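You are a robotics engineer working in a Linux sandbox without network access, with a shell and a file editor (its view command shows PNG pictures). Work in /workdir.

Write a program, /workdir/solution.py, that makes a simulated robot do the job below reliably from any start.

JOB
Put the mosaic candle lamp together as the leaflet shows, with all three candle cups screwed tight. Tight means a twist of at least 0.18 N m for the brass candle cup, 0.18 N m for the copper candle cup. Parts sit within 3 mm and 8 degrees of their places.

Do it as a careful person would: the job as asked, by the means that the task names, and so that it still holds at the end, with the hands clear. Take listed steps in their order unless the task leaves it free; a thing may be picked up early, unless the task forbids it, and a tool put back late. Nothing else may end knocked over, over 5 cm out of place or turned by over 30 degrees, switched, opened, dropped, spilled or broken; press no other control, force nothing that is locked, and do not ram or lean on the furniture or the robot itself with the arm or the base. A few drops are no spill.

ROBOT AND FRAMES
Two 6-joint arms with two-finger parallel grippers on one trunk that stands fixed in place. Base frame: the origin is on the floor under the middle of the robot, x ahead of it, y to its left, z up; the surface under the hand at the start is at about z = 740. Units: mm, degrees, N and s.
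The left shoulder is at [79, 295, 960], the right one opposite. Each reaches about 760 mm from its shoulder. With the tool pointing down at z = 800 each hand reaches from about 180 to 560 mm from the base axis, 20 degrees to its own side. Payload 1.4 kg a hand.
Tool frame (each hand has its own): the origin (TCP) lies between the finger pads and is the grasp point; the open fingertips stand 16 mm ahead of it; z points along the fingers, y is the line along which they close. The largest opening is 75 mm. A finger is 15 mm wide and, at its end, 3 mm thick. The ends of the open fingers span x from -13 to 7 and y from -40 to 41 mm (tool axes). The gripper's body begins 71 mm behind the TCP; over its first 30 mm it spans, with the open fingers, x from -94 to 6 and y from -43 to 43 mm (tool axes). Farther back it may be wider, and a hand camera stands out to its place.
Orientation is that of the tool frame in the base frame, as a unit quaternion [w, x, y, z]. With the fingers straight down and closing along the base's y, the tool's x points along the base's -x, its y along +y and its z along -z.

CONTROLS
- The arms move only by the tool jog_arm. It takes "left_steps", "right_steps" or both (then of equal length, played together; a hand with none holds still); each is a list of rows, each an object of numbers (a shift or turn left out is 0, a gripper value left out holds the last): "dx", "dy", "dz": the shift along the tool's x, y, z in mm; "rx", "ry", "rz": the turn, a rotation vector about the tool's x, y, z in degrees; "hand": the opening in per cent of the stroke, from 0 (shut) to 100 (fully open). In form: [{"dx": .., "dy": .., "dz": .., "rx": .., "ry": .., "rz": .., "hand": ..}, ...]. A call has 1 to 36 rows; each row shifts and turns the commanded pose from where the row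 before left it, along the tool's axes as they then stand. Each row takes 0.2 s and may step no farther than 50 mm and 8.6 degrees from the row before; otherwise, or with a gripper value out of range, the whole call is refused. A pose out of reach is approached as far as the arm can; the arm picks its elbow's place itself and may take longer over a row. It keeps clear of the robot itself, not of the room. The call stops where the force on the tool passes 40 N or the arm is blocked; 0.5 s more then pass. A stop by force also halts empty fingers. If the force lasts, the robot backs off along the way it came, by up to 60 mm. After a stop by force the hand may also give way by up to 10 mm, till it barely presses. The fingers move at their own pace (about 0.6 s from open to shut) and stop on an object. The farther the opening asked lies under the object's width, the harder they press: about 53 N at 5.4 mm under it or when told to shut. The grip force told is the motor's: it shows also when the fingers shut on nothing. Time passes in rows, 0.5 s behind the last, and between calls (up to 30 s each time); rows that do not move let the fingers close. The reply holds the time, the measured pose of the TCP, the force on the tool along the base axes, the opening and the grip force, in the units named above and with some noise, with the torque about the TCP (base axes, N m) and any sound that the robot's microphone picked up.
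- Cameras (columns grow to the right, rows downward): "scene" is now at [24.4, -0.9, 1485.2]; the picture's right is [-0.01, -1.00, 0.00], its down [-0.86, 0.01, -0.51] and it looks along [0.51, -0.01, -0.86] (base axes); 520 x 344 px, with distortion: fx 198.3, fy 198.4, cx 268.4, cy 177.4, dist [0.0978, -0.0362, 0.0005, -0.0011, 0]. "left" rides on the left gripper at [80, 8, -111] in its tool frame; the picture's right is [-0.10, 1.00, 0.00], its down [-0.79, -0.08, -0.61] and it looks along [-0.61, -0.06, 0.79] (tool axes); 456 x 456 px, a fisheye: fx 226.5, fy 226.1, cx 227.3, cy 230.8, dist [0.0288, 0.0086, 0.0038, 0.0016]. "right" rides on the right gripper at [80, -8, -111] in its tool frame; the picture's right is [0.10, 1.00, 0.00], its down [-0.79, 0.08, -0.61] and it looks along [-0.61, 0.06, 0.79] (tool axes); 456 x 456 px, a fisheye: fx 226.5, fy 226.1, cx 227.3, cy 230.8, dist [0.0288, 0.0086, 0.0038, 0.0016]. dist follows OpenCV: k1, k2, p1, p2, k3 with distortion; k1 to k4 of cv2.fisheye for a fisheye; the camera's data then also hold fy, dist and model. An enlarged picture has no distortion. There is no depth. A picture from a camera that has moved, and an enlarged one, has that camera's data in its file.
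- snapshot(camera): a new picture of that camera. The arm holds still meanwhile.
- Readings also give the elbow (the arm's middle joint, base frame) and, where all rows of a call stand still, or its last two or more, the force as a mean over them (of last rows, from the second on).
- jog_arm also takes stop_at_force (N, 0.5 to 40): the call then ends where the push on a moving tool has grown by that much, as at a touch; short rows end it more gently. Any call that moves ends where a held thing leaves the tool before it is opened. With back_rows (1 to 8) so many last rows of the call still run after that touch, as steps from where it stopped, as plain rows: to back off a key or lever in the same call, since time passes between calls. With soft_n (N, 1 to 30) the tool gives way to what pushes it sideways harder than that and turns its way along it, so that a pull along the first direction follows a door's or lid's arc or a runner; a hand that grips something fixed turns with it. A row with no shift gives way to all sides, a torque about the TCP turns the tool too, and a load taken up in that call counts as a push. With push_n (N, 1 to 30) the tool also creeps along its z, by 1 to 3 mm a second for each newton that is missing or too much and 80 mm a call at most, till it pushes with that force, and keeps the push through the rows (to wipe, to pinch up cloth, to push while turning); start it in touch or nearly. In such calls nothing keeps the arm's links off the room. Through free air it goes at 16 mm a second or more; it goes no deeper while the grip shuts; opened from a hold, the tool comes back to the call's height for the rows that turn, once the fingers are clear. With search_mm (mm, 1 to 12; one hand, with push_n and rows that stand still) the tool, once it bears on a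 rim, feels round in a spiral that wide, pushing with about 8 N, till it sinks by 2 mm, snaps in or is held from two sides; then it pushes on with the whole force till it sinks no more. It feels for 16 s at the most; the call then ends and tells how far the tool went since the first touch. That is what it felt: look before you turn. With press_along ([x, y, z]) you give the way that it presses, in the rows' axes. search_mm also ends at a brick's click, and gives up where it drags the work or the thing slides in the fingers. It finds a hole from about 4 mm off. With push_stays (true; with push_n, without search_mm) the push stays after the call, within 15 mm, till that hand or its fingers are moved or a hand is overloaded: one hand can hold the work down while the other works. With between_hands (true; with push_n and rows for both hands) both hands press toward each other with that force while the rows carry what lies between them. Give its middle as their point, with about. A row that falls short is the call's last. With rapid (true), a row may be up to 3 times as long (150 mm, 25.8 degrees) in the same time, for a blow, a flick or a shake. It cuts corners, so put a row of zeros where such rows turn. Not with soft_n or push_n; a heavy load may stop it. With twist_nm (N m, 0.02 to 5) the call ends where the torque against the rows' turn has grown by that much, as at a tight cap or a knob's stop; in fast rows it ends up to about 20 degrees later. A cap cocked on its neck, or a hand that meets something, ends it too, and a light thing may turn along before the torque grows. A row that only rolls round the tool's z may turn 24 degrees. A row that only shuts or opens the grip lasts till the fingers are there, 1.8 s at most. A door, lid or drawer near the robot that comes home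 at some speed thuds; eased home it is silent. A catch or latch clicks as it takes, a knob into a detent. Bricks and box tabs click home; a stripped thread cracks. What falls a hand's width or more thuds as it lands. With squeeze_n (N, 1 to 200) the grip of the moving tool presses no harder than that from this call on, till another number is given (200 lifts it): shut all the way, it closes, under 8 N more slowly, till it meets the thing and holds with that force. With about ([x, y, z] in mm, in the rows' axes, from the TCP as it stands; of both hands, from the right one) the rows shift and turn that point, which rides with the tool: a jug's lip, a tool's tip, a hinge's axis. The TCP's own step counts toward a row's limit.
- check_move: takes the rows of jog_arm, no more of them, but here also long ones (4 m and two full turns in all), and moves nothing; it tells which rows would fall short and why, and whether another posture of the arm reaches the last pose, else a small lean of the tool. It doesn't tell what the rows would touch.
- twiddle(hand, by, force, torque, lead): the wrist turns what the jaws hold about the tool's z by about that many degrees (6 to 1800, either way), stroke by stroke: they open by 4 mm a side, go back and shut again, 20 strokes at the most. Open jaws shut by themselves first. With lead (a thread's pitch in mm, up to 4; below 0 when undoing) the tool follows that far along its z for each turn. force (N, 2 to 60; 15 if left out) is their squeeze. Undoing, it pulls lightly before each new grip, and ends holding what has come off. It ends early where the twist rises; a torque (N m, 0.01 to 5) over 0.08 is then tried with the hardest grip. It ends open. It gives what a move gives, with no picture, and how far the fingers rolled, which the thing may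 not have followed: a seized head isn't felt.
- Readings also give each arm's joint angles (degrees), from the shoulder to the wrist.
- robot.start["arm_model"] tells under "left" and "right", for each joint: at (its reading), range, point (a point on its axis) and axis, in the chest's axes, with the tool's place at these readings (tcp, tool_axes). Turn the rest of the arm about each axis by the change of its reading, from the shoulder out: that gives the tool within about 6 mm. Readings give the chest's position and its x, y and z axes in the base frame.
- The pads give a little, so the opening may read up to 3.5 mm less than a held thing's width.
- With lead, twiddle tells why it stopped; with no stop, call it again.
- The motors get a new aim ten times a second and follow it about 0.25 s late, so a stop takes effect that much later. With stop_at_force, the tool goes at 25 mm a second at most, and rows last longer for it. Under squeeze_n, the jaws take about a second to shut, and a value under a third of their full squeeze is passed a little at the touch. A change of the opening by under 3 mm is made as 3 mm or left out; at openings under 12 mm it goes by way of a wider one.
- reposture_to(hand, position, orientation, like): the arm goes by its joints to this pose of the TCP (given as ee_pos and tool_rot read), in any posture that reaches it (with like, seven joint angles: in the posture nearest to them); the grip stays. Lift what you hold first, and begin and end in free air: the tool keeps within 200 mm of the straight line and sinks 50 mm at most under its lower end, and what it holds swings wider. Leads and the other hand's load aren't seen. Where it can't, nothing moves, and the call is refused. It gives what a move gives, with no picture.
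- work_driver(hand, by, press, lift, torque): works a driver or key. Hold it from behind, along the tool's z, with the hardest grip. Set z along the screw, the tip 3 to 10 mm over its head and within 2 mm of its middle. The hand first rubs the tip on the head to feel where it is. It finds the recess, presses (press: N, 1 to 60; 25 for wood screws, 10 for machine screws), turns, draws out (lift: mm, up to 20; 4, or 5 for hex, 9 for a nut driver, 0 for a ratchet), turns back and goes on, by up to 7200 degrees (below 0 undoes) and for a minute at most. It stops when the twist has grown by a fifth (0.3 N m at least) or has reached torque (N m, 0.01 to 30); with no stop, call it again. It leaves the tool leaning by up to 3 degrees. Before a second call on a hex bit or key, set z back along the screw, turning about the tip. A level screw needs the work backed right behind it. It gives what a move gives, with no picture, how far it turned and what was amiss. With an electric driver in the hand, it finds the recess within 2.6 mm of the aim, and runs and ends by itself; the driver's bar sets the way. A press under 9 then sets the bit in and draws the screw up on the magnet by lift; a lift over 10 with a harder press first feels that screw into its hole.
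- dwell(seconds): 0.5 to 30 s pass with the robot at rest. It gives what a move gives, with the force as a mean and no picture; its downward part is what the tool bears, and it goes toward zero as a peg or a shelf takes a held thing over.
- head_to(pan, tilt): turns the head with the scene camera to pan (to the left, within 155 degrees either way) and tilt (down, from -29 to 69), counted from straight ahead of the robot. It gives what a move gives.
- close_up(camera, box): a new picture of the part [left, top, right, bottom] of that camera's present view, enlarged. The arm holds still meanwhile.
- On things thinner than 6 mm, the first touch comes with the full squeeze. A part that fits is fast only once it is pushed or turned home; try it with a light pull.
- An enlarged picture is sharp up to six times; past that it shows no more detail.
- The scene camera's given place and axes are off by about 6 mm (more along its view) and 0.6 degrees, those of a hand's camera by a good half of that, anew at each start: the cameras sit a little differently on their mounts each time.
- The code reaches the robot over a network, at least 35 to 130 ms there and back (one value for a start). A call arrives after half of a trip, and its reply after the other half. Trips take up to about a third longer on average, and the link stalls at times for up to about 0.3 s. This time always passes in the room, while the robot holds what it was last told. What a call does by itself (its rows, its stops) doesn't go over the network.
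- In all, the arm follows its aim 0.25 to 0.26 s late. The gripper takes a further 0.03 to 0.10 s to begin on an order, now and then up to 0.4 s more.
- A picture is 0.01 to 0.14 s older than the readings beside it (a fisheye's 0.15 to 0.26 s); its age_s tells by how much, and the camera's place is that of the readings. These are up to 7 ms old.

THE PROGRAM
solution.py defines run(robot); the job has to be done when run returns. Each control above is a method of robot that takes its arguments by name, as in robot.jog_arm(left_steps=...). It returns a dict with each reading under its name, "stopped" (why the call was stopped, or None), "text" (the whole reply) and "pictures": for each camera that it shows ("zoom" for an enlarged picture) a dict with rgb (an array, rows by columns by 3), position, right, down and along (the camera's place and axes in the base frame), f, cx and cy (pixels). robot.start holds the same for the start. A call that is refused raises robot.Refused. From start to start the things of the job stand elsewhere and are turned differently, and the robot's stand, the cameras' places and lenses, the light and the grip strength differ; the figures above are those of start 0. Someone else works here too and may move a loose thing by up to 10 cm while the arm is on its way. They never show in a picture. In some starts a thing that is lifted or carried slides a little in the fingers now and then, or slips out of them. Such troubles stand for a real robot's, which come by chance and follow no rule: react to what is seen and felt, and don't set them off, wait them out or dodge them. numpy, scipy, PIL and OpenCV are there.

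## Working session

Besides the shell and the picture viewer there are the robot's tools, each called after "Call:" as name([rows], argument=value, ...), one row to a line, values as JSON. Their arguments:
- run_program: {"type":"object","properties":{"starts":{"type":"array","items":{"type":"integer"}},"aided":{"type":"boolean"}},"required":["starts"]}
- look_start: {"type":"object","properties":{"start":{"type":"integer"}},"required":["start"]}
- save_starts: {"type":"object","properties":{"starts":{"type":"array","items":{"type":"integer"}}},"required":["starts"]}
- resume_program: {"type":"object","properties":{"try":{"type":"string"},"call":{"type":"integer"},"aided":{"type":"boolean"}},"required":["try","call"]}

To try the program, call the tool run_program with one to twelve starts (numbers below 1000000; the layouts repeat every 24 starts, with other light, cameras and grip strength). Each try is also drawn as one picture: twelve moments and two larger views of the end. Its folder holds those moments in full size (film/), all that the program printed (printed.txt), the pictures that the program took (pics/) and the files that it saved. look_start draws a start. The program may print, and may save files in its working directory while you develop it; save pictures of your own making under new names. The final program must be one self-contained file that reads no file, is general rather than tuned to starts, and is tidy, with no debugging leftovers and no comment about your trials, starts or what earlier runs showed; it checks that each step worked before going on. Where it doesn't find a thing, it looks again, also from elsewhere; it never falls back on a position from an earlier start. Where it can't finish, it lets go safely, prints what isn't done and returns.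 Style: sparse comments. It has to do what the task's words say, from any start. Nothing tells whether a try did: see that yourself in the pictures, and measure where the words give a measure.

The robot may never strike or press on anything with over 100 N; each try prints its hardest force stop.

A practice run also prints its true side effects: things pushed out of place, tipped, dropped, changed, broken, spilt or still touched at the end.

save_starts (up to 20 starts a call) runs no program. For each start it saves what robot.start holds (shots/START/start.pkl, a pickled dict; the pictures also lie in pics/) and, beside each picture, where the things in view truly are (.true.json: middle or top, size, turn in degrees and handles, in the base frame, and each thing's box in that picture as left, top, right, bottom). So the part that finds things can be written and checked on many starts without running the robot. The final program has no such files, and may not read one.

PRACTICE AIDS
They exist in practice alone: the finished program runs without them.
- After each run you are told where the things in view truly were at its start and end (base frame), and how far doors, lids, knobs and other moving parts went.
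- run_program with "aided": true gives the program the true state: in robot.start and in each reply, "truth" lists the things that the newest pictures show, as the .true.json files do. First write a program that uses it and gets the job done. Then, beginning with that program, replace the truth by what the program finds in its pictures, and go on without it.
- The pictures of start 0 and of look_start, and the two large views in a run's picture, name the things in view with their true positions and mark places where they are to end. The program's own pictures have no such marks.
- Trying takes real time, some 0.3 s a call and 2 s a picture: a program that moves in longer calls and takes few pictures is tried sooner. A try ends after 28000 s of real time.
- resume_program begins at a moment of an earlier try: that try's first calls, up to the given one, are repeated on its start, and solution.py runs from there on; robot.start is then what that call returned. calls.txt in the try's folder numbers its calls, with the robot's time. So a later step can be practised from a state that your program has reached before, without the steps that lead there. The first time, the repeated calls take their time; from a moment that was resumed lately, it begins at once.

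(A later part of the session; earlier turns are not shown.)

```bash
cd /workdir; wc -l src/*.py dev/*; cat src/10_base.py src/20_shapes.py
```

```text
      140 src/10_base.py
      133 src/20_shapes.py
      181 src/30_vision.py
       54 src/40_belief.py
      205 src/50_robot.py
       92 src/60_things.py
      170 src/62_scan.py
      112 src/65_space.py
      335 src/70_plan.py
      182 src/80_bench.py
      141 src/85_hands.py
      318 src/90_job.py
        0 dev/__pycache__
      263 dev/cam2_009_start17.pkl
      284 dev/cam2_009_start4.pkl
    18862 dev/cam_008_start17.pkl
     3815 dev/cam_008_start2.pkl
    42323 dev/cam_009_start17.pkl
    63661 dev/cam_009_start4.pkl
       21 dev/camfit.py
       17 dev/camfit2.py
       14 dev/ekftest.py
       45 dev/errfit.py
       54 dev/errfit2.py
       44 dev/exp.py
       53 dev/kin.py
        3 dev/layout0.pkl
        6 dev/layout1.pkl
        4 dev/layout2.pkl
        6 dev/layout3.pkl
        2 dev/layout4.pkl
        6 dev/layout5.pkl
        1 dev/layout6.pkl
        1 dev/layout7.pkl
        4 dev/layout8.pkl
        8 dev/layout9.pkl
       14 dev/layouts.py
       24 dev/lib.py
       35 dev/mock.py
       12 dev/mont.py
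       15 dev/notes.sh
       60 dev/plantest.py
        1 dev/prof.pkl
       35 dev/proffit.py
       82 dev/rig.py
       41 dev/scalefit.py
       27 dev/scantest.py
       44 dev/shapefit.py
       27 dev/shapes0.py
       90 dev/trace_.py
      112 dev/vis0.py
   132179 total
"""Assembles the mosaic candle lamp with two soft arms, guided by the cameras."""
import collections
import contextlib
import functools
import itertools

import cv2
import numpy as np
from scipy.spatial import ConvexHull
from scipy.spatial.transform import Rotation

TABLE = 740.0
SIDE = {"left": 1, "right": -1}
EX, EY, EZ = np.eye(3)
rad, deg, norm = np.radians, np.degrees, np.linalg.norm


class Trouble(Exception):
    """A step did not work; it may be tried again."""


# ---------------------------------------------------------------- poses (4 x 4)

def unit(v):
    return v / (norm(v, axis=-1, keepdims=True) + 1e-12)


def pose(p=(0, 0, 0), R=np.eye(3)):
    p, R = np.asarray(p, float), np.asarray(R, float)
    T = np.zeros(np.broadcast_shapes(p.shape[:-1], R.shape[:-2]) + (4, 4))
    T[..., :3, :3], T[..., :3, 3], T[..., 3, 3] = R, p, 1
    return T


def spin(axis, angle):
    """Turn about the x, y or z axis (0, 1, 2), in radians."""
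    c, s = np.cos(angle), np.sin(angle)
    T = np.tile(np.eye(4), np.shape(angle) + (1, 1))
    i, j = (axis + 1) % 3, (axis + 2) % 3
    T[..., i, i], T[..., i, j], T[..., j, i], T[..., j, j] = c, -s, s, c
    return T


def inv(T):
    R = np.swapaxes(T[..., :3, :3], -1, -2)
    return pose(-(R @ T[..., :3, 3:])[..., 0], R)


def apply(T, X):
    return np.asarray(X, float) @ np.swapaxes(T[..., :3, :3], -1, -2) + (T[..., None, :3, 3] if T.ndim > 2 else T[:3, 3])


def rotvec(T):
    return Rotation.from_matrix(T[..., :3, :3]).as_rotvec()


def nudge(x, pivot):
    """Motion that turns by x[3:] about the pivot and shifts by x[:3]."""
    R = Rotation.from_rotvec(x[3:]).as_matrix()
    return pose(pivot + x[:3] - R @ pivot, R)


def twist(T, pivot):
    return np.r_[apply(T, pivot) - pivot, rotvec(T)]


def between(A, B, t):
    t = np.asarray(t, float)[..., None]
    return pose(A[:3, 3] + t * (B - A)[:3, 3], A[:3, :3] @ Rotation.from_rotvec(t * rotvec(inv(A) @ B)).as_matrix())


def swing(a, b):
    """Shortest rotation vector from direction a to direction b."""
    return unit(np.cross(a, b)) * np.arccos(np.clip(a @ b, -1, 1))


def lean(T):
    return deg(np.arccos(np.clip(T[2, 2], -1, 1)))


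def heading(v):
    return np.arctan2(v[..., 1], v[..., 0])


def wrap(a, period=2 * np.pi):
    return (a + period / 2) % period - period / 2


def up(z):
    return pose(np.multiply.outer(z, EZ))


# ---------------------------------------------------------------- arm kinematics

Q_LOW, Q_HIGH = rad([-148, -88, 2, -88, 2, -118]), rad([173, 118, 175, 88, 178, 118])
UPPER_ARM, FOREARM, ELBOW_BEND = 264.0, np.hypot(245, 60), np.arctan2(60, 245)
TOOL = pose([166.3, 0, -44]) @ spin(1, np.pi / 2)
DOWN = spin(1, np.pi)


def shoulder(side):
    return np.array([60.0, 300 * side, 960])


def frames(side, q):
    """Frames of the six joints, then of the tool."""
    F = [pose(shoulder(side)) @ spin(2, -side * q[..., 0])]
    for offset, axis, angle in (([20, 0, 0], 1, q[..., 1]), ([0, 0, UPPER_ARM], 1, q[..., 2] - np.pi / 2),
                                ([245, 0, 60], 1, q[..., 3]), ([74, 0, 0], 2, side * (q[..., 4] - np.pi / 2)),
                                ([0, 0, 0], 0, -side * q[..., 5])):
        F.append(F[-1] @ pose(offset) @ spin(axis, angle))
    return F + [F[-1] @ TOOL]


def joints(side, T, error=None):
    """Joint angles for tool poses, and the room left to the nearest limit in degrees."""
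    x, y, z = (T[..., :3, k] for k in range(3))
    w = T[..., :3, 3] - 44 * x - 166.3 * z - shoulder(side)
    pan = heading(w)
    c, s = np.cos(pan), np.sin(pan)
    pitch = np.arctan2(-z[..., 2], z[..., 0] * c + z[..., 1] * s)
    yaw = np.arcsin(np.clip(z[..., 1] * c - z[..., 0] * s, -1, 1))
    out, high = np.hypot(w[..., 0], w[..., 1]) - 20 - 74 * np.cos(pitch), w[..., 2] + 74 * np.sin(pitch)
    cos = (out ** 2 + high ** 2 - UPPER_ARM ** 2 - FOREARM ** 2) / (2 * UPPER_ARM * FOREARM)
    bend = np.arccos(np.clip(cos, -1, 1))
    lift = np.arctan2(out, high) - np.arctan2(FOREARM * np.sin(bend), UPPER_ARM + FOREARM * np.cos(bend))
    top = np.stack([np.sin(pitch) * c, np.sin(pitch) * s, np.cos(pitch)], -1)
    roll = np.arctan2(-(y * top).sum(-1), -(x * top).sum(-1))
    elbow = bend + ELBOW_BEND
    q = np.stack([-side * pan, lift, elbow, pitch + np.pi / 2 - lift - elbow, np.pi / 2 + side * yaw, side * roll], -1)
    if error:
        q = q - error(q - error(q))
        bend = q[..., 2] - ELBOW_BEND
    room = deg(np.minimum(q - Q_LOW, Q_HIGH - q).min(-1))
    return q, np.minimum(room, np.minimum(deg(bend) - 10, 25 + 100 * (1 - cos)) - 1000 * np.maximum(cos - 1, 0))


def aimed(yaw, tilt):
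    """Tool attitude: fingers down, then swung toward the heading yaw by tilt."""
    return spin(2, yaw) @ spin(1, -tilt) @ DOWN


# ---------------------------------------------------------------- shapes

def box_corners(low, high):
    return np.where(np.indices((2, 2, 2)).reshape(3, -1).T, high, low)


class Lathe:
    """Turned part. The outline runs anticlockwise in (radius, height, mark); a mark of 1 is a
    ring that shows, 0 shows only on the silhouette, -1 is never relied on."""

    def __init__(self, *outline):
        outline = np.array(outline, float)
        self.P, self.mark = outline[:, :2], outline[:, 2]
        step = np.roll(self.P, -1, 0) - self.P
        self.length, self.normal = norm(step, axis=1), unit(step[:, ::-1] * [1, -1])
        (_, z0), (r, z1) = self.P.min(0), self.P.max(0)
        self.low, self.high = np.array([-r, -r, z0]), np.array([r, r, z1])
        grid = np.zeros((int((z1 - z0) * 5) + 12, int(r * 5) + 12), np.uint8)
        cv2.fillPoly(grid, [np.round((self.P - [0, z0 - 1]) * 80).astype(np.int32)], 1, shift=4)
        self.grid = cv2.erode(grid, np.ones((3, 3), np.uint8)) > 0
        rings = [apply(spin(2, np.linspace(0, 2 * np.pi, 21)), [[r, 0, z]])[:, 0] for r, z in self.P]
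        self.pieces = [np.vstack([rings[i - 1], rings[i]]) for i in range(len(rings)) if self.normal[i - 1, 0] > .05]

    def inside(self, X):
        i = ((X[..., 2] - self.low[2] + 1) * 5 + .5).astype(int).clip(0, self.grid.shape[0] - 1)
        j = (np.hypot(X[..., 0], X[..., 1]) * 5 + .5).astype(int).clip(0, self.grid.shape[1] - 1)
        return self.grid[i, j]

    def edges(self, eye, step):
        """Points and tangents of the rings and silhouette lines seen from the eye."""
        away, toward = np.hypot(eye[0], eye[1]) + 1e-9, heading(eye)
        out = [np.zeros((0, 6))]
        for i, (r, z) in enumerate(self.P):
            n, m, j = self.normal[i], self.normal[i - 1], (i + 1) % len(self.P)
            if r > 1 and self.mark[i] >= 0:
                a = np.linspace(0, 2 * np.pi, max(16, int(2 * np.pi * r / step)), endpoint=False)
                u = away * np.cos(a - toward) - r
                f, g = n[0] * u + n[1] * (eye[2] - z) > 0, m[0] * u + m[1] * (eye[2] - z) > 0
                a = a[f | g if self.mark[i] else f ^ g]
                out.append(np.c_[r * np.cos(a), r * np.sin(a), 0 * a + z, -np.sin(a), np.cos(a), 0 * a])
            if n[0] > .05 and max(self.mark[i], self.mark[j]) >= 0:
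                cos = (r - n[1] * (eye[2] - z) / n[0]) / away
                count = int(self.length[i] / step + .5)
                if abs(cos) < .97 and count:
                    rr, zz = (self.P[i] + np.outer((np.arange(count) + .5) / count, self.P[j] - self.P[i])).T
                    for a in (toward + np.arccos(cos), toward - np.arccos(cos)):
                        along = [-n[1] * np.cos(a), -n[1] * np.sin(a), n[0]]
                        out.append(np.c_[rr * np.cos(a), rr * np.sin(a), zz, np.tile(along, (count, 1))])
        return np.vstack(out)


class Block:
    """Box, maybe with a square hole down its middle; axes names the directions of its useful edges."""

    def __init__(self, low, high, hole=0, axes=(0, 1, 2)):
        self.low, self.high, self.hole, self.axes = np.array(low, float), np.array(high, float), hole, axes
        self.pieces = [box_corners(self.low, self.high)]

    def inside(self, X):
        solid = ((X > self.low + .25) & (X < self.high - .25)).all(-1)
        return solid & (np.abs(X[..., :2]).max(-1) > self.hole + .25) if self.hole else solid

    def edges(self, eye, step):
        boxes = [(self.low, self.high, self.axes)]
        if self.hole:
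            boxes.append((np.r_[-self.hole, -self.hole, self.high[2]], np.r_[self.hole, self.hole, self.high[2]], (0, 1)))
        out = []
        for low, high, axes in boxes:
            for k in axes:
                i, j = (k + 1) % 3, (k + 2) % 3
                count = max(2, int((high - low)[k] / step))
                for a in {low[i], high[i]}:
                    for b in {low[j], high[j]}:
                        line = np.zeros((count, 6))
                        line[:, i], line[:, j], line[:, 3 + k] = a, b, 1
                        line[:, k] = np.linspace(low[k] + 1, high[k] - 1, count)
                        out.append(line)
        return np.vstack(out)


class Wire:
    """Outline that hides nothing."""

    def __init__(self, corners):
        self.P, self.low, self.high = corners, corners.min(0), corners.max(0)

    def inside(self, X):
        return np.zeros(X.shape[:-1], bool)

    def edges(self, eye, step):
        return np.array([(*p, *unit(b - a)) for a, b in zip(self.P, self.P[1:]) for p in np.linspace(a, b, 9)[1::2]])


def hides(shape, X, eye):
    """Which points lie behind the shape, both in the shape's frame."""
    d = unit(eye - X) + 1e-9
    a, b = (shape.low - X) / d, (shape.high - X) / d
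    near, far = np.maximum(np.minimum(a, b).max(1), .5), np.minimum(np.maximum(a, b).min(1), norm(eye - X, axis=1))
    hit = far > near
    t = near[hit, None] + (far - near)[hit, None] * np.linspace(0, 1, 48)
    hit[hit] = shape.inside(X[hit, None] + d[hit, None] * t[..., None]).any(1)
    return hit


FINGERTIP = np.array([(-23.7, 0, -9.3), (-16, 0, 2.4), (-10.5, 0, 8.9), (-6, 0, 13.4), (0, 0, 15.4), (7, 0, 14.6), (7, 1.9, 15.4), (7, 2.8, 13.9),
                      (7, 3.4, 8.9), (7, 4.1, 3.1), (7, 5.4, -4.9), (7, 6.7, -11.6), (7, 8.2, -15.9), (7, 11.5, -23.6)])
ARM_REACH = 95.0
HERE = np.eye(4)
BAR_END = Lathe((0, 0, 0), (16, 0, 0), (16, 11, 0), (15.2, 12, 1), (0, 12, 0))
STUD = Lathe((0, 12, -1), (3.8, 12, 0), (3.8, 15, 0), (2.9, 15, -1), (2.9, 24.3, 0), (2.3, 25, 1), (0, 25, 0))
FOOT_BASE = Lathe((0, 0, 0), (72, 0, 0), (72, 7, 0), (68, 11.5, 0), (45, 19, 0), (22, 25, 0), (22, 32, 1), (0, 32, 0))
ROD_SQUARE = Block((-4, -4, 32), (4, 4, 114), axes=(2,))
ROD_ROUND = Lathe((0, 114, -1), (3.9, 114, 0), (3.9, 171.5, 0), (3.1, 172.5, 1), (0, 172.5, 0))
SHAPES = {
    "foot": [(FOOT_BASE, HERE), (ROD_SQUARE, HERE), (ROD_ROUND, HERE)],
    "bell": [(Lathe((6, 0, 1), (20.8, 0, 0), (20.8, 7, 0), (21.6, 8.5, 0), (20.8, 9.3, 1), (13.4, 18.5, 0), (13.9, 26, 1), (6, 26, 1)), HERE)],
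    "ball": [(Lathe((6, 0, 1), (13.1, 0, 0), (21.7, 8, 0), (22.9, 10.5, 1), (25.2, 16, 0), (25.2, 28, 0), (22.9, 33.5, 1), (21.7, 36, 1),
                    (13.1, 44, 1), (6, 44, 1)), HERE)],
    "bar": [(Block((-15, -16, 0), (15, 16, 12), hole=4.4), HERE)]
    + [(Block((x, -7.3, 0), (x + 66, 7.3, 11.6), axes=(0,)), HERE) for x in (-81, 15)]
    + [(shape, pose([x, 0, 0])) for x in (-ARM_REACH, ARM_REACH) for shape in (BAR_END, STUD)],
    "column": [(Lathe((4.2, 0, 1), (14, 0, 0), (14, 9, 1), (9.2, 14, 1), (9.2, 31, 0), (14, 36, 0), (14, 45, 1), (4.2, 45, 1)), HERE)],
    "pan": [(Lathe((4.2, 0, 0), (28.8, 0, 0), (29.3, 10.5, 0), (29.9, 11.2, 0), (29.1, 12, 0), (27, 12, 0), (26.1, 4, -1), (4.2, 4, 1)), HERE)],
    "cup": [(Lathe((4, 0, 1), (12.9, 0, 1), (12.9, 31, 0), (14.2, 34, 1), (10.8, 34, 1), (10, 30, -1), (10, 16, -1), (3.3, 16, -1)), HERE)],
    "candle": [(Lathe((0, 0, 0), (9.1, 0, 0), (9.1, 39.5, 0), (.7, 43.5, -1), (.7, 48, 0), (0, 48, 0)), HERE)],
    "shade": [(Lathe((21, 0, -1), (24.2, 0, 0), (24.7, 10, 0), (28, 20, 0), (29.6, 30, 0), (30.1, 38, 0), (29.4, 46, 0), (27.4, 56, 0),
                     (23.9, 66, 0), (22.2, 72, 0), (22.8, 80, 1), (18.8, 80, 1), (22, 40, -1)), HERE)],
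}
EXTENT = {kind: (np.min([T[:3, 3] + s.low for s, T in parts], 0), np.max([T[:3, 3] + s.high for s, T in parts], 0))
          for kind, parts in SHAPES.items()}
HEIGHT = {kind: high[2] for kind, (_, high) in EXTENT.items()}wc: dev/__pycache__: Is a directory
```

```bash
cd /workdir; cat src/90_job.py
```

```text
# ---------------------------------------------------------------- the job

TIGHT = .38  # N m over the wrist's own friction: twice what is asked, as the reading is rough
THREAD = 3.2  # how far over its seat a cup rests before it is turned


class Job(Hands):
    def __init__(self, rig):
        super().__init__(rig)
        self.bar = next(thing for thing in self.missing if thing.kind == "bar")
        self.stacks, self.done, self.uncalibrated, self.slack_cup = {side: [] for side in (1, 0, -1)}, 0, list(rig.arms), None

    def fetch(self, thing, target=None, entry=None, keep_out=(), depth=0):
        """Gets a part into the right hand for the target, or else out of the way."""
        for _ in range(10):
            move = self.carry(thing, target, entry, keep_out)
            if move is None:
                blockers, space = self.crowding(thing)
                if blockers and depth < 3:
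                    for other in blockers:
                        self.fetch(other, keep_out=[*keep_out, space], depth=depth + 1)
                elif thing is self.bar:
                    self.haul(thing)
                else:
                    break
            else:
                self.pick(thing, move)
                if move.final:
                    return move
                self.set_down(thing, move)
                if target is None:
                    return None
        raise Trouble(f"no way to move the {thing}")

    def haul(self, thing):
        """Clears a way for the foot or the bar, and slides it."""
        for _ in range(8):
            move, blockers, space = self.drag_foot() if thing is self.foot else self.drag_bar(thing)
            if move is None:
                break
            if thing is self.foot:
                self.site = move.goal
                blockers += [other for other in self.trapped() if other not in blockers]
            if not blockers:
                return self.slide(thing, move)
            for other in blockers:
                self.fetch(other, keep_out=[space])
        raise Trouble(f"no way to slide the {thing}")

    def site_foot(self):
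        """Brings the foot to where both arms reach the whole lamp."""
        if self.foot in self.missing:
            self.stale = True
            raise Trouble("the foot is not to be seen")
        self.site = self.foot.T
        self.square_rod()
        for _ in range(3):
            self.haul(self.foot)
            self.square_rod()
            if awkwardness(self.foot.T) < awkwardness(self.site) + 3:
                break
        self.site, self.foot.fitted = self.foot.T, True

    def anchor(self, side):
        return self.bar if side else self.foot

    def seat_for(self, side, z):
        """A place on the lamp, in its anchor's frame."""
        if side:
            return pose([np.sign(self.bar.T[1, 0]) * side * ARM_REACH, 0, z - self.bar.seat[2, 3]])
        return inv(self.foot.T) @ across(self.foot.T) @ up(z)

    def look_at_lamp(self, arm, side, top, tries=2):
        anchor = self.anchor(side)
        T = anchor.T @ self.seat_for(side, 0)
        low = [-34, -34, min(top - 30, 114 if side else 159)] if side or len(self.stacks[0]) > 3 else [-66, -66, 0]
        frame = np.vstack([apply(T, box_corners(low, np.abs(low))[::2]), apply(T, box_corners([-15, -15, top], [15, 15, top]))])
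        return self.look(arm, anchor, self.stacks[side], frame, apply(T, [0, 0, top]), tries)

    def inspect(self, arm, thing, side, z):
        """A part's pose as it is seen on the lamp, and that pose counted from its seat."""
        anchor, (low, high) = self.anchor(side), EXTENT[thing.kind]
        home, below = anchor.T @ self.seat_for(side, z), [each for each in (anchor, *self.stacks[side]) if each is not thing]
        view = arm.close_up(apply(home, box_corners(np.minimum(low, -30) * [1, 1, .3] - 8, np.maximum(high, 30) + 8)))
        doubt = (2, 2, 3, .02, .02, .02) if side else (1.5, 1.5, 1, .003, .003, .002)
        base = Fit([view], [body for each in below for body in each.bodies], home[:3, 3], doubt, 7,
                   self.others(thing, *below) + solids(thing.kind, home))
        home = base.M @ home if base.match > .5 else home
        fit = max((Fit([view], solids(thing.kind, up(height) @ home), home[:3, 3], (2, 2, 3, .04, .04, .05), 4, self.others(thing))
                   for height in (0, 5, 10, 16)), key=lambda fit: fit.match)
        seen = fit.M @ fit.bodies[0][1]
        return (seen, inv(home) @ seen) if fit.match > .45 and fit.count > 60 else (None, None)

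    def confirm(self, thing, side, z, arm=None):
        """Looks, from other places too if need be, whether a part sits where it belongs."""
        anchor, perch = self.anchor(side), None
        thing.carrier, thing.seat = anchor, self.seat_for(side, z)
        for yaws in [()] * bool(arm) + [(-15, 0, 15), (45, 60, 75), (-45, -60, -75)]:
            if yaws:
                arm = self.viewpoint(self.nearest_arms(thing), thing, yaws, [0, 15, 30], [90, 120, 150, 180])
            if arm:
                self.look_at_lamp(arm, side, z + HEIGHT[thing.kind])
                seen, off = self.inspect(arm, thing, side, z)
                if seen is not None:
                    if norm(off[:2, 3]) < 3.5 and off[2, 3] < 3.5 + THREAD * (thing.kind == "cup") and lean(off) < 7:
                        return self.enrol(thing, side, z, seen)
                    perch = seen
        if perch is None:
            self.lose(thing)
        else:
            base = pose([*perch[:2, 3], TABLE]) @ spin(2, heading(perch[:3, 0]))
            thing.put(base, inv(base) @ perch)
        raise Trouble(f"the {thing} is not in its place")

    def enrol(self, thing, side, z, seen):
        thing.fitted = True
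        if thing is self.bar:
            thing.put(seen, up(z), 1.5)
        else:
            self.stacks[side].append(thing)
        if thing.kind == "cup":
            self.slack_cup = thing
        else:
            self.done += 1

    def aside(self, arm, tool, points):
        """The pose nearest to the given one from which the load does not hide the points."""
        view, rows = arm.blind_view(), self.rows()
        shifts = np.array([(x, y, 0) for x in range(-72, 73, 8) for y in range(-72, 73, 8)])
        for T in pose(shifts[np.argsort(norm(shifts, axis=1))]) @ tool:
            X = apply(arm.tool @ inv(T), points)
            if (view.shows(X).all() and not any(hides(shape, apply(inv(P), X), apply(inv(P), view.eye)).any() for shape, P in arm.load.bodies)
                    and effort(arm, T[None], arm.gap, rows, [0])[0] < NEVER
                    and clearance(carried(SKIN[arm.load.kind], T[None] @ arm.load.seat), rows)[0] > 4):
                return T
        return tool

    def seek(self, arm):
        """Feels round for the hole, and follows it down."""
        down = -arm.read[2, :3]
        arm.play([], rest=3, push_n=3, search_mm=4, press_along=[float(d) for d in down])

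    def present(self, thing, move, side, z, top):
        """Brings the held part over its place; gives the tool's pose at which it would be home."""
        arm, anchor, seat, entry = move.arm, self.anchor(side), self.seat_for(side, z), top - z
        mouth = apply(anchor.T @ seat @ up(entry), box_corners([-9, -9, -6], [9, 9, 0]))
        self.hover(arm, self.aside(arm, up(entry + 22) @ self.placing(thing, move, anchor.T @ seat), mouth), move.grip.opening)
        self.check_load(arm)
        anchor.loosen(1.5)
        if self.look_at_lamp(arm, side, top) is None:
            self.stale = True
            raise Trouble("the lamp is not where it was")
        self.go(arm, up(entry + 20) @ self.placing(thing, move, anchor.T @ seat))
        arm.settle(up(entry + 14) @ righted(move.place, thing, anchor.T @ seat), 1.5)
        seen = self.look_at_lamp(arm, side, top, 1)
        self.check_load(arm)
        return righted(move.place, thing, (anchor.T if seen is None else seen) @ seat)

    def thread_on(self, arm, place, entry):
        left = arm.lower(up(entry - 6) @ place, 2) + entry - 6
        for _ in range(4):
            if left < entry - 3:
                left = arm.lower(up(-5) @ place, 4, .3) - 5
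            if arm.load is self.bar and 3 < left < 18:
                left = self.key_bar(arm, place)
            if left < 3:
                return
            self.seek(arm)
            left = (arm.tool - place)[2, 3]
        raise Trouble(f"the {arm.load} does not go on")

    def key_bar(self, arm, place):
        """Turns the bar to and fro on the rod's shoulder till its square hole takes."""
        for angle in rad([6, -6, 12, -12, 19, -19, 26, -26, 33, -33, 40, -40]):
            turned = nudge(np.r_[np.zeros(5), angle], self.foot.middle) @ place
            arm.settle(up(16) @ turned, 2, 2)
            left = arm.lower(up(-5) @ turned, 3, .3) - 5
            if left < 3:
                self.rig.belief.x[self.foot.slot[2]] += angle
                break
        return left

    def set_on_stud(self, arm, place, side, z):
        """Lowers a cup onto its thread. The bar tips under a push, so only a look tells whether it has entered."""
        for attempt in range(5):
            arm.lower(up(1) @ place, 2)
            seen, off = self.inspect(arm, arm.load, side, z)
            if seen is not None and off[2, 3] < THREAD + 2.5 and norm(off[:2, 3]) < 2.5:
                return
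            if seen is None or attempt % 2:
                self.seek(arm)
            else:
                place = pose((seen @ inv(off) - seen)[:3, 3] * [1, 1, 0] + (arm.tool - place)[:3, 3] * [1, 1, 0]) @ place
                arm.settle(up(16) @ place, 1.5)
        raise Trouble(f"the {arm.load} does not go on")

    def step(self, kind, colour, side, z, top):
        for thing in self.missing:
            if thing.bound_for == (side, z):
                thing.bound_for = None
                self.missing.remove(thing)
                self.things.append(thing)
                return self.confirm(thing, side, z)
        choice = [thing for thing in self.loose() if (thing.kind, thing.colour) == (kind, colour)]
        if not choice:
            self.stale = True
            raise Trouble(f"no {colour} {kind} is to be seen")
        thing = max(choice, key=lambda thing: (thing.raised, side * thing.T[1, 3]))
        move = self.fetch(thing, self.anchor(side).T @ self.seat_for(side, z), top - z + 22)
        arm, thing.bound_for = move.arm, (side, z)
        place = self.present(thing, move, side, z, top)
        if kind == "cup":
            self.set_on_stud(arm, place, side, z)
        else:
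            self.thread_on(arm, place, top - z)
        thing.carrier, thing.seat, thing.bound_for = self.anchor(side), self.seat_for(side, z), None
        self.let_go(arm)
        self.confirm(thing, side, z, arm)

    def widest_stroke(self, cup):
        """The arm that can turn the cup farthest in one go, and the headings from and to which."""
        yaws, rows, best = np.arange(-176, 177, 4.0), self.rows([cup], self.lamp()), (0, None, 0, 0)
        poses = cup.T @ up(28) @ spin(2, -heading(cup.T[:3, 0])) @ aimed(rad(yaws), 0)
        for arm in self.nearest_arms(cup):
            free = (effort(arm, poses, 42, rows, [0, 35]) < NEVER) & (arm.solve(poses)[1] > 8)
            for usable, run in itertools.groupby(zip(free, yaws), lambda each: each[0]):
                run = [yaw for _, yaw in run]
                if usable and run[-1] - run[0] > best[0] + 20:
                    best = run[-1] - run[0], arm, run[-1], run[0]
        if best[1] is None:
            raise Trouble(f"no room to turn the {cup}")
        return best[1:]

    def tighten(self, arm, T):
        """Twists with the hardest grip; tells whether the cup bore that, and how far the hand has turned."""
        arm.roll(T, 8, rest=3)
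        idle, turned = arm.reading("ft_torque")[2], 8
        arm.fingers(0, squeeze_n=200, rest=4)
        while True:
            arm.roll(T @ spin(2, rad(turned)), 5, rest=3)
            torque, turned = arm.reading("ft_torque")[2] - idle, turned + 5
            if torque > TIGHT or torque < (turned - 13) * .008 or turned > 50:
                return torque > TIGHT, turned

    def screw(self, cup, side, z):
        """Runs a cup down with a light grip, which slips when it is home, and then tightens it."""
        arm, first, last = self.widest_stroke(cup)
        self.use(arm)
        self.hover(arm, pose(cup.T[:3, 3] + 63 * EZ) @ aimed(rad(first), 0), 42)
        tight, total = False, 0
        while total < 2600:
            self.anchor(side).loosen(2)
            self.look_at_lamp(arm, side, z + HEIGHT["cup"])
            seen, off = self.inspect(arm, cup, side, z)
            if seen is None:
                raise Trouble(f"the {cup} is not to be seen on its stud")
            if tight:
                if off[2, 3] > 2:
                    raise Trouble(f"the {cup} binds before it is home")
                self.slack_cup, self.done = None, self.done + 1
                return self.let_go(arm)
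            T, turned = pose([*seen[:2, 3], TABLE + z + 28]) @ aimed(rad(first), 0), 0
            arm.settle(T, 2, 3)
            if off[2, 3] < .8 or total > 1000:
                tight, turned = self.tighten(arm, T)
            if not tight:
                arm.fingers(0, squeeze_n=12, rest=4)
                if arm.gap < 20 or arm.roll(T @ spin(2, rad(turned)), first - last - turned, 1.5):
                    raise Trouble(f"the {cup} does not turn")
                total, turned = total + first - last, first - last
            arm.fingers(42, rest=2)
            arm.roll(T @ spin(2, rad(turned)), -turned, -1.5 * (not tight), rest=2)
        raise Trouble(f"the {cup} does not get tight")

    def advance(self):
        for arm in self.rig.arms:
            self.unload(arm)
        if self.stale:
            self.survey()
        if self.uncalibrated:
            self.calibrate(self.uncalibrated[0])
            del self.uncalibrated[0]
        elif not self.foot.fitted:
            self.site_foot()
        elif self.slack_cup:
            self.screw(self.slack_cup, *STEPS[self.done][2:4])
        else:
            self.step(*STEPS[self.done])

    def assemble(self):
        """Works through the leaflet; whatever goes wrong is tidied up, looked at anew and tried again."""
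        setbacks = 0
        while self.done < len(STEPS):
            try:
                self.advance()
                setbacks = 0
            except Trouble:
                setbacks += 1
                if setbacks > 9:
                    raise

    def withdraw(self):
        for arm in self.rig.arms:
            for task in (self.unload, self.park):
                with contextlib.suppress(Trouble):
                    task(arm)


def run(robot):
    job = Job(Rig(robot))
    try:
        job.assemble()
        print("The lamp is put together and its three cups are tight.")
    except Trouble as trouble:
        print(f"Stopped: {trouble}. Not done:", ", ".join(f"{colour} {kind}" for kind, colour, *_ in STEPS[job.done:]))
    job.withdraw()
```

```bash
cd /workdir; cat src/30_vision.py src/40_belief.py src/50_robot.py
```

```text
# ---------------------------------------------------------------- fitting shapes to pictures

COLOUR_AXES = np.array([[1, 0, -1], [-.65, 1.3, -.65], [.2, .2, .2]], np.float32).T
FINGER = np.array([(x, y, z) for x, z, thick in ((7, 16, 3), (-6, 16, 3), (7, -8, 7), (7, -70, 27), (-94, -70, 27), (-94, -58, 9))
                   for y in (0, thick)], float)
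HOUSING = np.array([(x, y, z) for x in (-94, 7) for y in (-60, 60) for z in (-70, -200)], float)


def sample(image, U):
    U = U.astype(np.float32)
    return cv2.remap(image, U[..., 0], U[..., 1], cv2.INTER_LINEAR, borderMode=cv2.BORDER_REPLICATE)


def hull_planes(corners, margin):
    planes = ConvexHull(corners).equations
    return planes[:, :3], planes[:, 3] - margin


class View:
    """A picture with its camera; screens are convex bodies (the own gripper) that hide what lies behind."""

    def __init__(self, picture, frame=HERE, screens=()):
        self.picture, self.rgb, self.screens = picture, picture["rgb"], screens
        u, _, v = np.linalg.svd(np.c_[picture["right"], picture["down"], picture["along"]])
        self.T = frame @ pose(picture["position"], u @ v)
        self.f, self.middle = picture["f"], np.array([picture["cx"], picture["cy"]])
        self.size = np.array(self.rgb.shape[1::-1])
        self.layers = {}

    @property
    def eye(self):
        return self.T[:3, 3]

    def layer(self, blur):
        if blur not in self.layers:
            self.layers[blur] = cv2.GaussianBlur(self.rgb.astype(np.float32), (0, 0), blur) @ COLOUR_AXES
        return self.layers[blur]

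    def project(self, X):
        v = (X - self.eye) @ self.T[:3, :3]
        model, k = self.picture.get("model"), self.picture.get("dist")
        if model == "fisheye":
            a = np.arctan2(norm(v[..., :2], axis=-1), v[..., 2])[..., None]
            flat = unit(v[..., :2]) * a * np.polyval([*k[::-1], 1], a * a)
        else:
            flat = v[..., :2] / np.maximum(v[..., 2:], 1)
            if model == "radial":
                flat = flat * np.polyval([k[1], k[0], 1], np.minimum((flat ** 2).sum(-1, keepdims=True), 2.6))
        return flat * [self.f, self.picture.get("fy", self.f)] + self.middle

    def shows(self, X, border=4):
        U = self.project(X)
        seen = ((U > border) & (U < self.size - border)).all(-1)
        if self.picture.get("model") == "fisheye":
            seen &= norm(U - self.middle, axis=-1) < 215
        for normals, offsets in self.screens:
            here, there = X @ normals.T + offsets, normals @ self.eye + offsets
            t = here / (here - there + 1e-12)
            enter = np.where(there < here, t, 0).max(1).clip(0)
            leave = np.where(there > here, t, 1).min(1).clip(max=1)
            seen &= enter >= leave
        return seen

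    def probe(self, U, across, reach):
        """Distance to the likeliest edge along each normal, and how clear that edge is."""
        pace = max(1, round(reach / 8))
        k = np.arange(-np.ceil(reach / pace) - 2, np.ceil(reach / pace) + 3) * pace
        line = U[:, None] + across[:, None] * k[:, None]
        along = across[:, None, ::-1] * [1, -1] * pace
        colour = sum(sample(self.layer(.8 * pace), line + along * w) for w in (-1.5, 0, 1.5)) / 3
        light = colour[..., 2].mean(1, keepdims=True) / .6 + 25
        slope, k = norm(colour[:, 2:] - colour[:, :-2], axis=2) / light, k[1:-1]
        peak = (slope[:, 1:-1] >= slope[:, 2:]) & (slope[:, 1:-1] > slope[:, :-2])
        score = np.minimum(slope[:, 1:-1], .3) * peak * np.exp(-1.4 * (k[1:-1] / reach) ** 2)
        i, j = np.arange(len(U)), score.argmax(1) + 1
        a, b, c = slope[i, j - 1], slope[i, j], slope[i, j + 1]
        offset = k[j] + pace * np.clip(.5 * (a - c) / np.minimum(a - 2 * b + c, -1e-9), -.5, .5)
        return offset, np.clip((b - .02) / .07, 0, 1) * (score.max(1) > 0)

    def slide(self, U, across, reach):
        """Shift of the whole outline, in pixels, that lays it best on the picture's edges."""
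        pace = max(1, round(reach / 24))
        F = self.layer(.9 * pace)
        F = F / (cv2.blur(F[..., 2], (6 * pace + 1,) * 2)[..., None] / .6 + 25) * pace / 4
        pick = np.linspace(0, len(U) - 1, min(len(U), 200)).astype(int)
        k = np.arange(-(reach // pace), reach // pace + 1) * pace
        shifts = np.stack(np.meshgrid(k, k), -1).reshape(-1, 2)
        gx, gy = (sample(cv2.Sobel(F, -1, *d), U[pick, None] + shifts) for d in ((1, 0), (0, 1)))
        mx, my = across[pick, 0, None, None], across[pick, 1, None, None]
        score = np.clip(norm(gx * mx + gy * my, axis=2) - norm(gx * my - gy * mx, axis=2), 0, .15).mean(0)
        return shifts[(score * (1 - .15 * (norm(shifts, axis=1) / max(reach, 1)) ** 2)).argmax()]


def solids(kind, T):
    return [(shape, T @ offset) for shape, offset in SHAPES[kind]]


def outline(view, bodies, others=(), border=4):
    """Edge points and tangents of the bodies that the view should show."""
    out = [np.zeros((0, 6))]
    for shape, T in bodies:
        eye = apply(inv(T), view.eye)
        middle = (shape.low + shape.high) / 2
        span = norm(shape.high - shape.low) / 2 * view.f / max(norm(eye - middle), 30)
        if (np.abs(view.project(apply(T, middle)) - view.size / 2) < view.size / 2 + 2 * span - min(border, 0)).all():
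            E = shape.edges(eye, max(.7, 4.5 * norm(eye - middle) / view.f))
            out.append(np.c_[apply(T, E[:, :3]), E[:, 3:] @ T[:3, :3].T])
    E = np.vstack(out)
    E = E[view.shows(E[:, :3], border)]
    for shape, T in [*bodies, *others]:
        back = inv(T)
        E = E[~hides(shape, apply(back, E[:, :3]), apply(back, view.eye))]
    return E


def imaged(view, E):
    U = view.project(E[:, :3])
    return U, unit((view.project(E[:, :3] + .1 * E[:, 3:]) - U)[:, ::-1] * [1, -1])


class Fit:
    """Rigid motion M that lays the bodies on the pictures' edges. The prior is the covariance of
    that motion about the pivot; search is how far off, in mm, the bodies may appear."""

    def __init__(self, views, bodies, pivot, prior, search=0, fixed=(), moving=(), start=HERE):
        self.M, self.pivot, self.match, self.count = start, np.asarray(pivot, float), 0.0, 0
        self.views, self.bodies, self.fixed, self.moving = views, bodies, fixed, moving
        self.prior = np.linalg.inv(prior if np.ndim(prior) == 2 else np.diag(np.square(prior, dtype=float)))
        self.info = np.zeros((6, 6))
        if search:
            self.jump(views[0], search)
        for stage in ((9, 6), (5, 4), (3, 3)):
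            edges = [self.edges(view) for view in views]
            self.count = sum(map(len, edges))
            if self.count < 12:
                return
            for reach in stage:
                self.step(edges, reach)

    def edges(self, view, border=4):
        moved = [[(shape, self.M @ T) for shape, T in group] for group in (self.bodies, self.moving)]
        E, back = outline(view, moved[0], [*moved[1], *self.fixed], border), inv(self.M)
        return np.c_[apply(back, E[:, :3]), E[:, 3:] @ back[:3, :3].T]

    def moved(self, E):
        return np.c_[apply(self.M, E[:, :3]), E[:, 3:] @ self.M[:3, :3].T]

    def jump(self, view, search):
        E = self.moved(self.edges(view, -20))
        if len(E) >= 12:
            scale = np.mean((E[:, :3] - view.eye) @ view.T[:3, 2]) / view.f
            self.M = pose(view.T[:3, :2] @ view.slide(*imaged(view, E), search / scale) * scale) @ self.M

    def step(self, edges, reach):
        centre, rows = apply(self.M, self.pivot), []
        for view, E in zip(self.views, edges):
            if len(E):
                E = self.moved(E)
                U, across = imaged(view, E)
                J = np.stack([((view.project(E[:, :3] + .01 * a) - U) * across).sum(1) * 100 for a in np.eye(3)], 1)
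                rows.append(np.c_[J, np.cross(E[:, :3] - centre, J), np.c_[view.probe(U, across, reach)]])
        rows = np.vstack(rows)
        J, offset, clear = rows[:, :6], rows[:, 6], rows[:, 7]
        x, done = np.zeros(6), twist(self.M, self.pivot)
        for width in (1, .6, .4, .4, .4):
            w = clear / (1 + ((offset - J @ x) / (reach * width)) ** 2) ** 2 * (1.5 / reach) ** 2
            self.info = J.T @ (J * w[:, None])
            x = np.linalg.solve(self.info + self.prior, J.T @ (w * offset) - self.prior @ done)
        self.M = nudge(x, centre) @ self.M
        self.match = float((clear * (np.abs(offset - J @ x) < 1.3)).mean())

    @property
    def cov(self):
        return np.linalg.inv(self.info + self.prior)


def gripper_screens(tool, gap):
    fingers = [(FINGER + [0, gap / 2, 0]) * [1, s, 1] for s in (1, -1)]
    return [hull_planes(apply(tool, corners), 1.2) for corners in (*fingers, HOUSING)]


# ---------------------------------------------------------------- what is known of arms, cameras and things

# Per arm: joint offsets, sag of the two wrist joints, the arm's mount, the hand camera's mount.
ARM_GUESS = np.r_[np.zeros(6), rad([.45, .5]), 0, 0, 0, 0, rad(-1), 0, np.zeros(6)]
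ARM_DOUBT = np.r_[rad([.7, 1, 1.3, 2.5, 2, 2, .3, .3]), 15, 10, 6, rad([.4, .4, .5]), 2.5, 2.5, 3.5, rad([.3, .3, .3])]
SCENE_DOUBT = np.r_[5, 5, 9, rad([.5, .5, .5])]
LENS = np.array([80, 0, -111.0])


def droop(side, q, x):
    """True less read joint angles."""
    F = frames(side, q)
    weight = apply(F[6], [[-35, 0, -115]])[..., 0, :]
    load = [np.cross(weight - F[j][..., :3, 3], -EZ)[..., None, :] @ axis[..., None] / 100
            for j, axis in ((3, F[3][..., :3, 1]), (4, side * F[4][..., :3, 2]))]
    return x[:6] + (load[0] * x[6] * np.eye(6)[3] + load[1] * x[7] * np.eye(6)[4])[..., 0, :]


def true_tool(side, q, x):
    return nudge(x[8:14], shoulder(side)) @ frames(side, q + droop(side, q, x))[6]


class Belief:
    """Kalman filter over the errors of arms and cameras and the places (x, y, turn) of things."""

    def __init__(self):
        self.x, self.P = np.zeros(0), np.zeros((0, 0))

    def add(self, guess, doubt):
        first = len(self.x)
        self.x, self.P = np.r_[self.x, guess], np.pad(self.P, (0, len(guess)))
        slot = np.arange(first, len(self.x))
        self.reset(slot, guess, doubt)
        return slot

    def reset(self, slot, guess, doubt):
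        self.x[slot], self.P[slot], self.P[:, slot] = guess, 0, 0
        self.P[slot, slot] = np.square(doubt)

    def slopes(self, slot, model, pivot):
        """How the twist of a modelled pose about the pivot depends on the state."""
        H, x = np.zeros((6, len(self.x))), self.x[slot]
        back = inv(model(x))
        H[:, slot] = np.transpose([twist(model(x + d) @ back, pivot) for d in np.eye(len(x)) * 1e-5]) * 1e5
        return H

    def learn(self, H, spread, found, left):
        """Takes in a twist that was expected within spread and is now known within left."""
        gain = self.P @ H.T @ np.linalg.inv(spread)
        self.x = self.x + gain @ found
        self.P = self.P - gain @ (spread - left) @ gain.T
        self.P = (self.P + self.P.T) / 2


# ---------------------------------------------------------------- arms and cameras

STROKE = 75.0


class Rig:
    """The link to the robot, with its newest readings."""

    def __init__(self, robot):
        self.robot, self.reply, self.belief = robot, robot.start, Belief()
        self.arms = [Arm(self, name) for name in SIDE]
        self.head = Head(self)

    def call(self, name, **arguments):
        try:
            reply = getattr(self.robot, name)(**arguments)
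        except self.robot.Refused as refusal:
            raise Trouble(f"{name} refused: {refusal}") from None
        if "left_ee_pos" in reply:
            self.reply = reply
        return reply

    def picture(self, camera, box=None):
        if box is None:
            return self.call("snapshot", camera=camera)["pictures"][camera]
        return self.call("close_up", camera=camera, box=[int(b) for b in box])["pictures"]["zoom"]


class Camera:
    """Takes pictures and places them where the camera is believed to be."""

    def view(self, picture, read=None):
        view = View(picture, screens=self.screens())
        view.slot, view.model = self.slot, self.model(view.T if read is None else read)
        view.T = view.model(self.rig.belief.x[self.slot])
        return view

    def blind_view(self):
        return self.view(self.sample, self.camera_read)

    def snapshot(self):
        return self.view(self.rig.picture(self.name))

    def close_up(self, points):
        wide = self.blind_view()
        U = wide.project(points)
        half = np.clip(((U.max(0) - U.min(0)) / wide.size).max() / 2, 1 / 12, .36) * wide.size
        middle = np.clip((U.max(0) + U.min(0)) / 2, half + 1, wide.size - half - 1)
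        return self.view(self.rig.picture(self.name, np.r_[middle - half, middle + half]))


class Head(Camera):
    def __init__(self, rig):
        self.rig, self.name, self.sample = rig, "scene", rig.reply["pictures"]["scene"]
        self.slot = rig.belief.add(np.zeros(6), SCENE_DOUBT)

    @property
    def camera_read(self):
        return View(self.sample).T

    def model(self, read):
        return lambda x: read @ nudge(x, np.zeros(3))

    def screens(self):
        return []

    def turn(self, pan, tilt):
        self.rig.call("head_to", pan=pan, tilt=tilt)
        self.rig.call("dwell", seconds=.5)
        self.sample = self.rig.picture("scene")
        return self.view(self.sample)


class Arm(Camera):
    def __init__(self, rig, name):
        self.rig, self.name, self.side, self.sample = rig, name, SIDE[name], rig.reply["pictures"][name]
        self.mount, self.aim, self.load = inv(self.read) @ View(self.sample).T, self.read, None
        belief, self.way_out = rig.belief, (0, STROKE)
        self.slot = belief.add(ARM_GUESS, ARM_DOUBT)
        # The readings are truest in the middle of the arm's own side of the table.
        middle = pose([430, 300 * self.side, 800]) @ DOWN
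        q = joints(self.side, middle)[0]
        H = belief.slopes(self.slot, lambda x: true_tool(self.side, q, x), middle[:3, 3])[:3]
        belief.learn(H, H @ belief.P @ H.T + 9 * np.eye(3), (middle - true_tool(self.side, q, self.errors))[:3, 3], 0)

    def reading(self, key):
        return self.rig.reply[f"{self.name}_{key}"]

    @property
    def read(self):
        return pose(self.reading("ee_pos"), Rotation.from_quat(np.roll(self.reading("tool_rot"), -1)).as_matrix())

    @property
    def q(self):
        return joints(self.side, self.read)[0]

    @property
    def gap(self):
        return self.reading("finger_gap")

    @property
    def errors(self):
        return self.rig.belief.x[self.slot]

    @property
    def tool(self):
        return true_tool(self.side, self.q, self.errors)

    @property
    def camera_read(self):
        return self.read @ self.mount

    def model(self, read):
        q = joints(self.side, read @ inv(self.mount))[0]
        return lambda x: true_tool(self.side, q, x) @ nudge(x[14:], LENS) @ self.mount

    def screens(self):
        return gripper_screens(self.tool, self.gap)

    def solve(self, T):
        """Joint readings at which the tool truly stands at T, and the room left to the limits."""
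        x = self.errors
        q, room = joints(self.side, inv(nudge(x[8:14], shoulder(self.side))) @ T, lambda q: droop(self.side, q, x))
        return q, room

    def reading_at(self, T):
        return frames(self.side, self.solve(T)[0])[6]

    def play(self, path, opening=None, rest=1, **options):
        """Commands these poses (as read) row by row; tells why it stopped early, if it did."""
        path = np.array([self.aim, *path])
        steps = inv(path[:-1]) @ path[1:]
        rows = [dict(zip(("dx", "dy", "dz", "rx", "ry", "rz"), map(float, [*s[:3, 3], *deg(rotvec(s))]))) for s in steps]
        rows += [{"dz": 0.0} for _ in range(rest)]
        if opening is not None:
            rows[0]["hand"] = float(np.clip(opening / STROKE, 0, 1) * 100)
        for first in range(0, len(rows), 36):
            stopped = self.rig.call("jog_arm", **{self.name + "_steps": rows[first:first + 36]}, **options)["stopped"]
            if stopped:
                break
        self.aim = self.read if stopped or "push_n" in options else path[-1]
        return stopped

    def shift(self, start, end, pace=25, **options):
        """Moves the command along a straight line by as much as takes the tool from start to end."""
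        count = int(max(norm((end - start)[:3, 3]) / pace, deg(norm(rotvec(inv(start) @ end))) / 7)) + 1
        path = self.reading_at(between(start, end, np.arange(count + 1) / count))
        return self.play(path[1:] @ inv(path[0]) @ self.aim, **options)

    def line(self, T, **options):
        return self.shift(self.tool, T, **options)

    def miss(self, T):
        d = inv(T) @ self.tool
        return norm(d[:3, 3]) + deg(norm(rotvec(d)))

    def settle(self, T, within=1.0, tries=5):
        for _ in range(tries):
            if self.miss(T) < within:
                break
            self.line(T)

    def lower(self, goal, step=3, steer=1.0):
        """Sinks to the goal, or till something bears the hand; tells how far above the goal it stays."""
        strain, sent = 0, 0
        while True:
            T = self.tool
            height = (T - goal)[2, 3]
            if height < .7:
                return height
            drop = np.clip(height, 2, step if steer == 1 else np.clip(height / 4 - 2, step, 9))
            stopped = self.shift(T, up(-drop) @ between(T, up(height) @ goal, steer), rest=2)
            sent += drop
            strain = max(0, strain + drop - 1.3 * (T - self.tool)[2, 3]) * (sent > 6)
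            if stopped or strain > 3:
                self.shift(T, up(strain) @ T)
                return (self.tool - goal)[2, 3]

    def roll(self, T, by, sink=0, **options):
        """Turns the tool from T about its own z, by degrees."""
        share = np.linspace(0, 1, int(abs(by) / 8.3) + 2)
        q = self.solve(up(-sink * np.sqrt(share)) @ T @ spin(2, rad(by) * share))[0]
        return self.play(frames(self.side, q[1:] - q[0] + joints(self.side, self.aim)[0])[6], **options)

    def sweep(self, stations, **options):
        """Moves through these joint angles."""
        path, q = [], self.q
        for goal in stations:
            count = 1
            while True:
                poses = frames(self.side, np.linspace(q, goal, count + 1))[6]
                steps = inv(poses[:-1]) @ poses[1:]
                if norm(steps[:, :3, 3], axis=1).max() < 36 and deg(norm(rotvec(steps), axis=1)).max() < 7.5:
                    break
                count += 1
            path, q = [*path, *poses[1:]], goal
        lag = between(inv(self.read) @ self.aim, HERE, np.minimum(np.arange(1, len(path) + 1) / 6, 1))
        stopped = self.play(np.array(path) @ lag, rest=3, **options)
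        self.aim = between(self.aim, self.read, .3)
        return stopped

    def fingers(self, opening, **options):
        self.play([], opening, **options)
```

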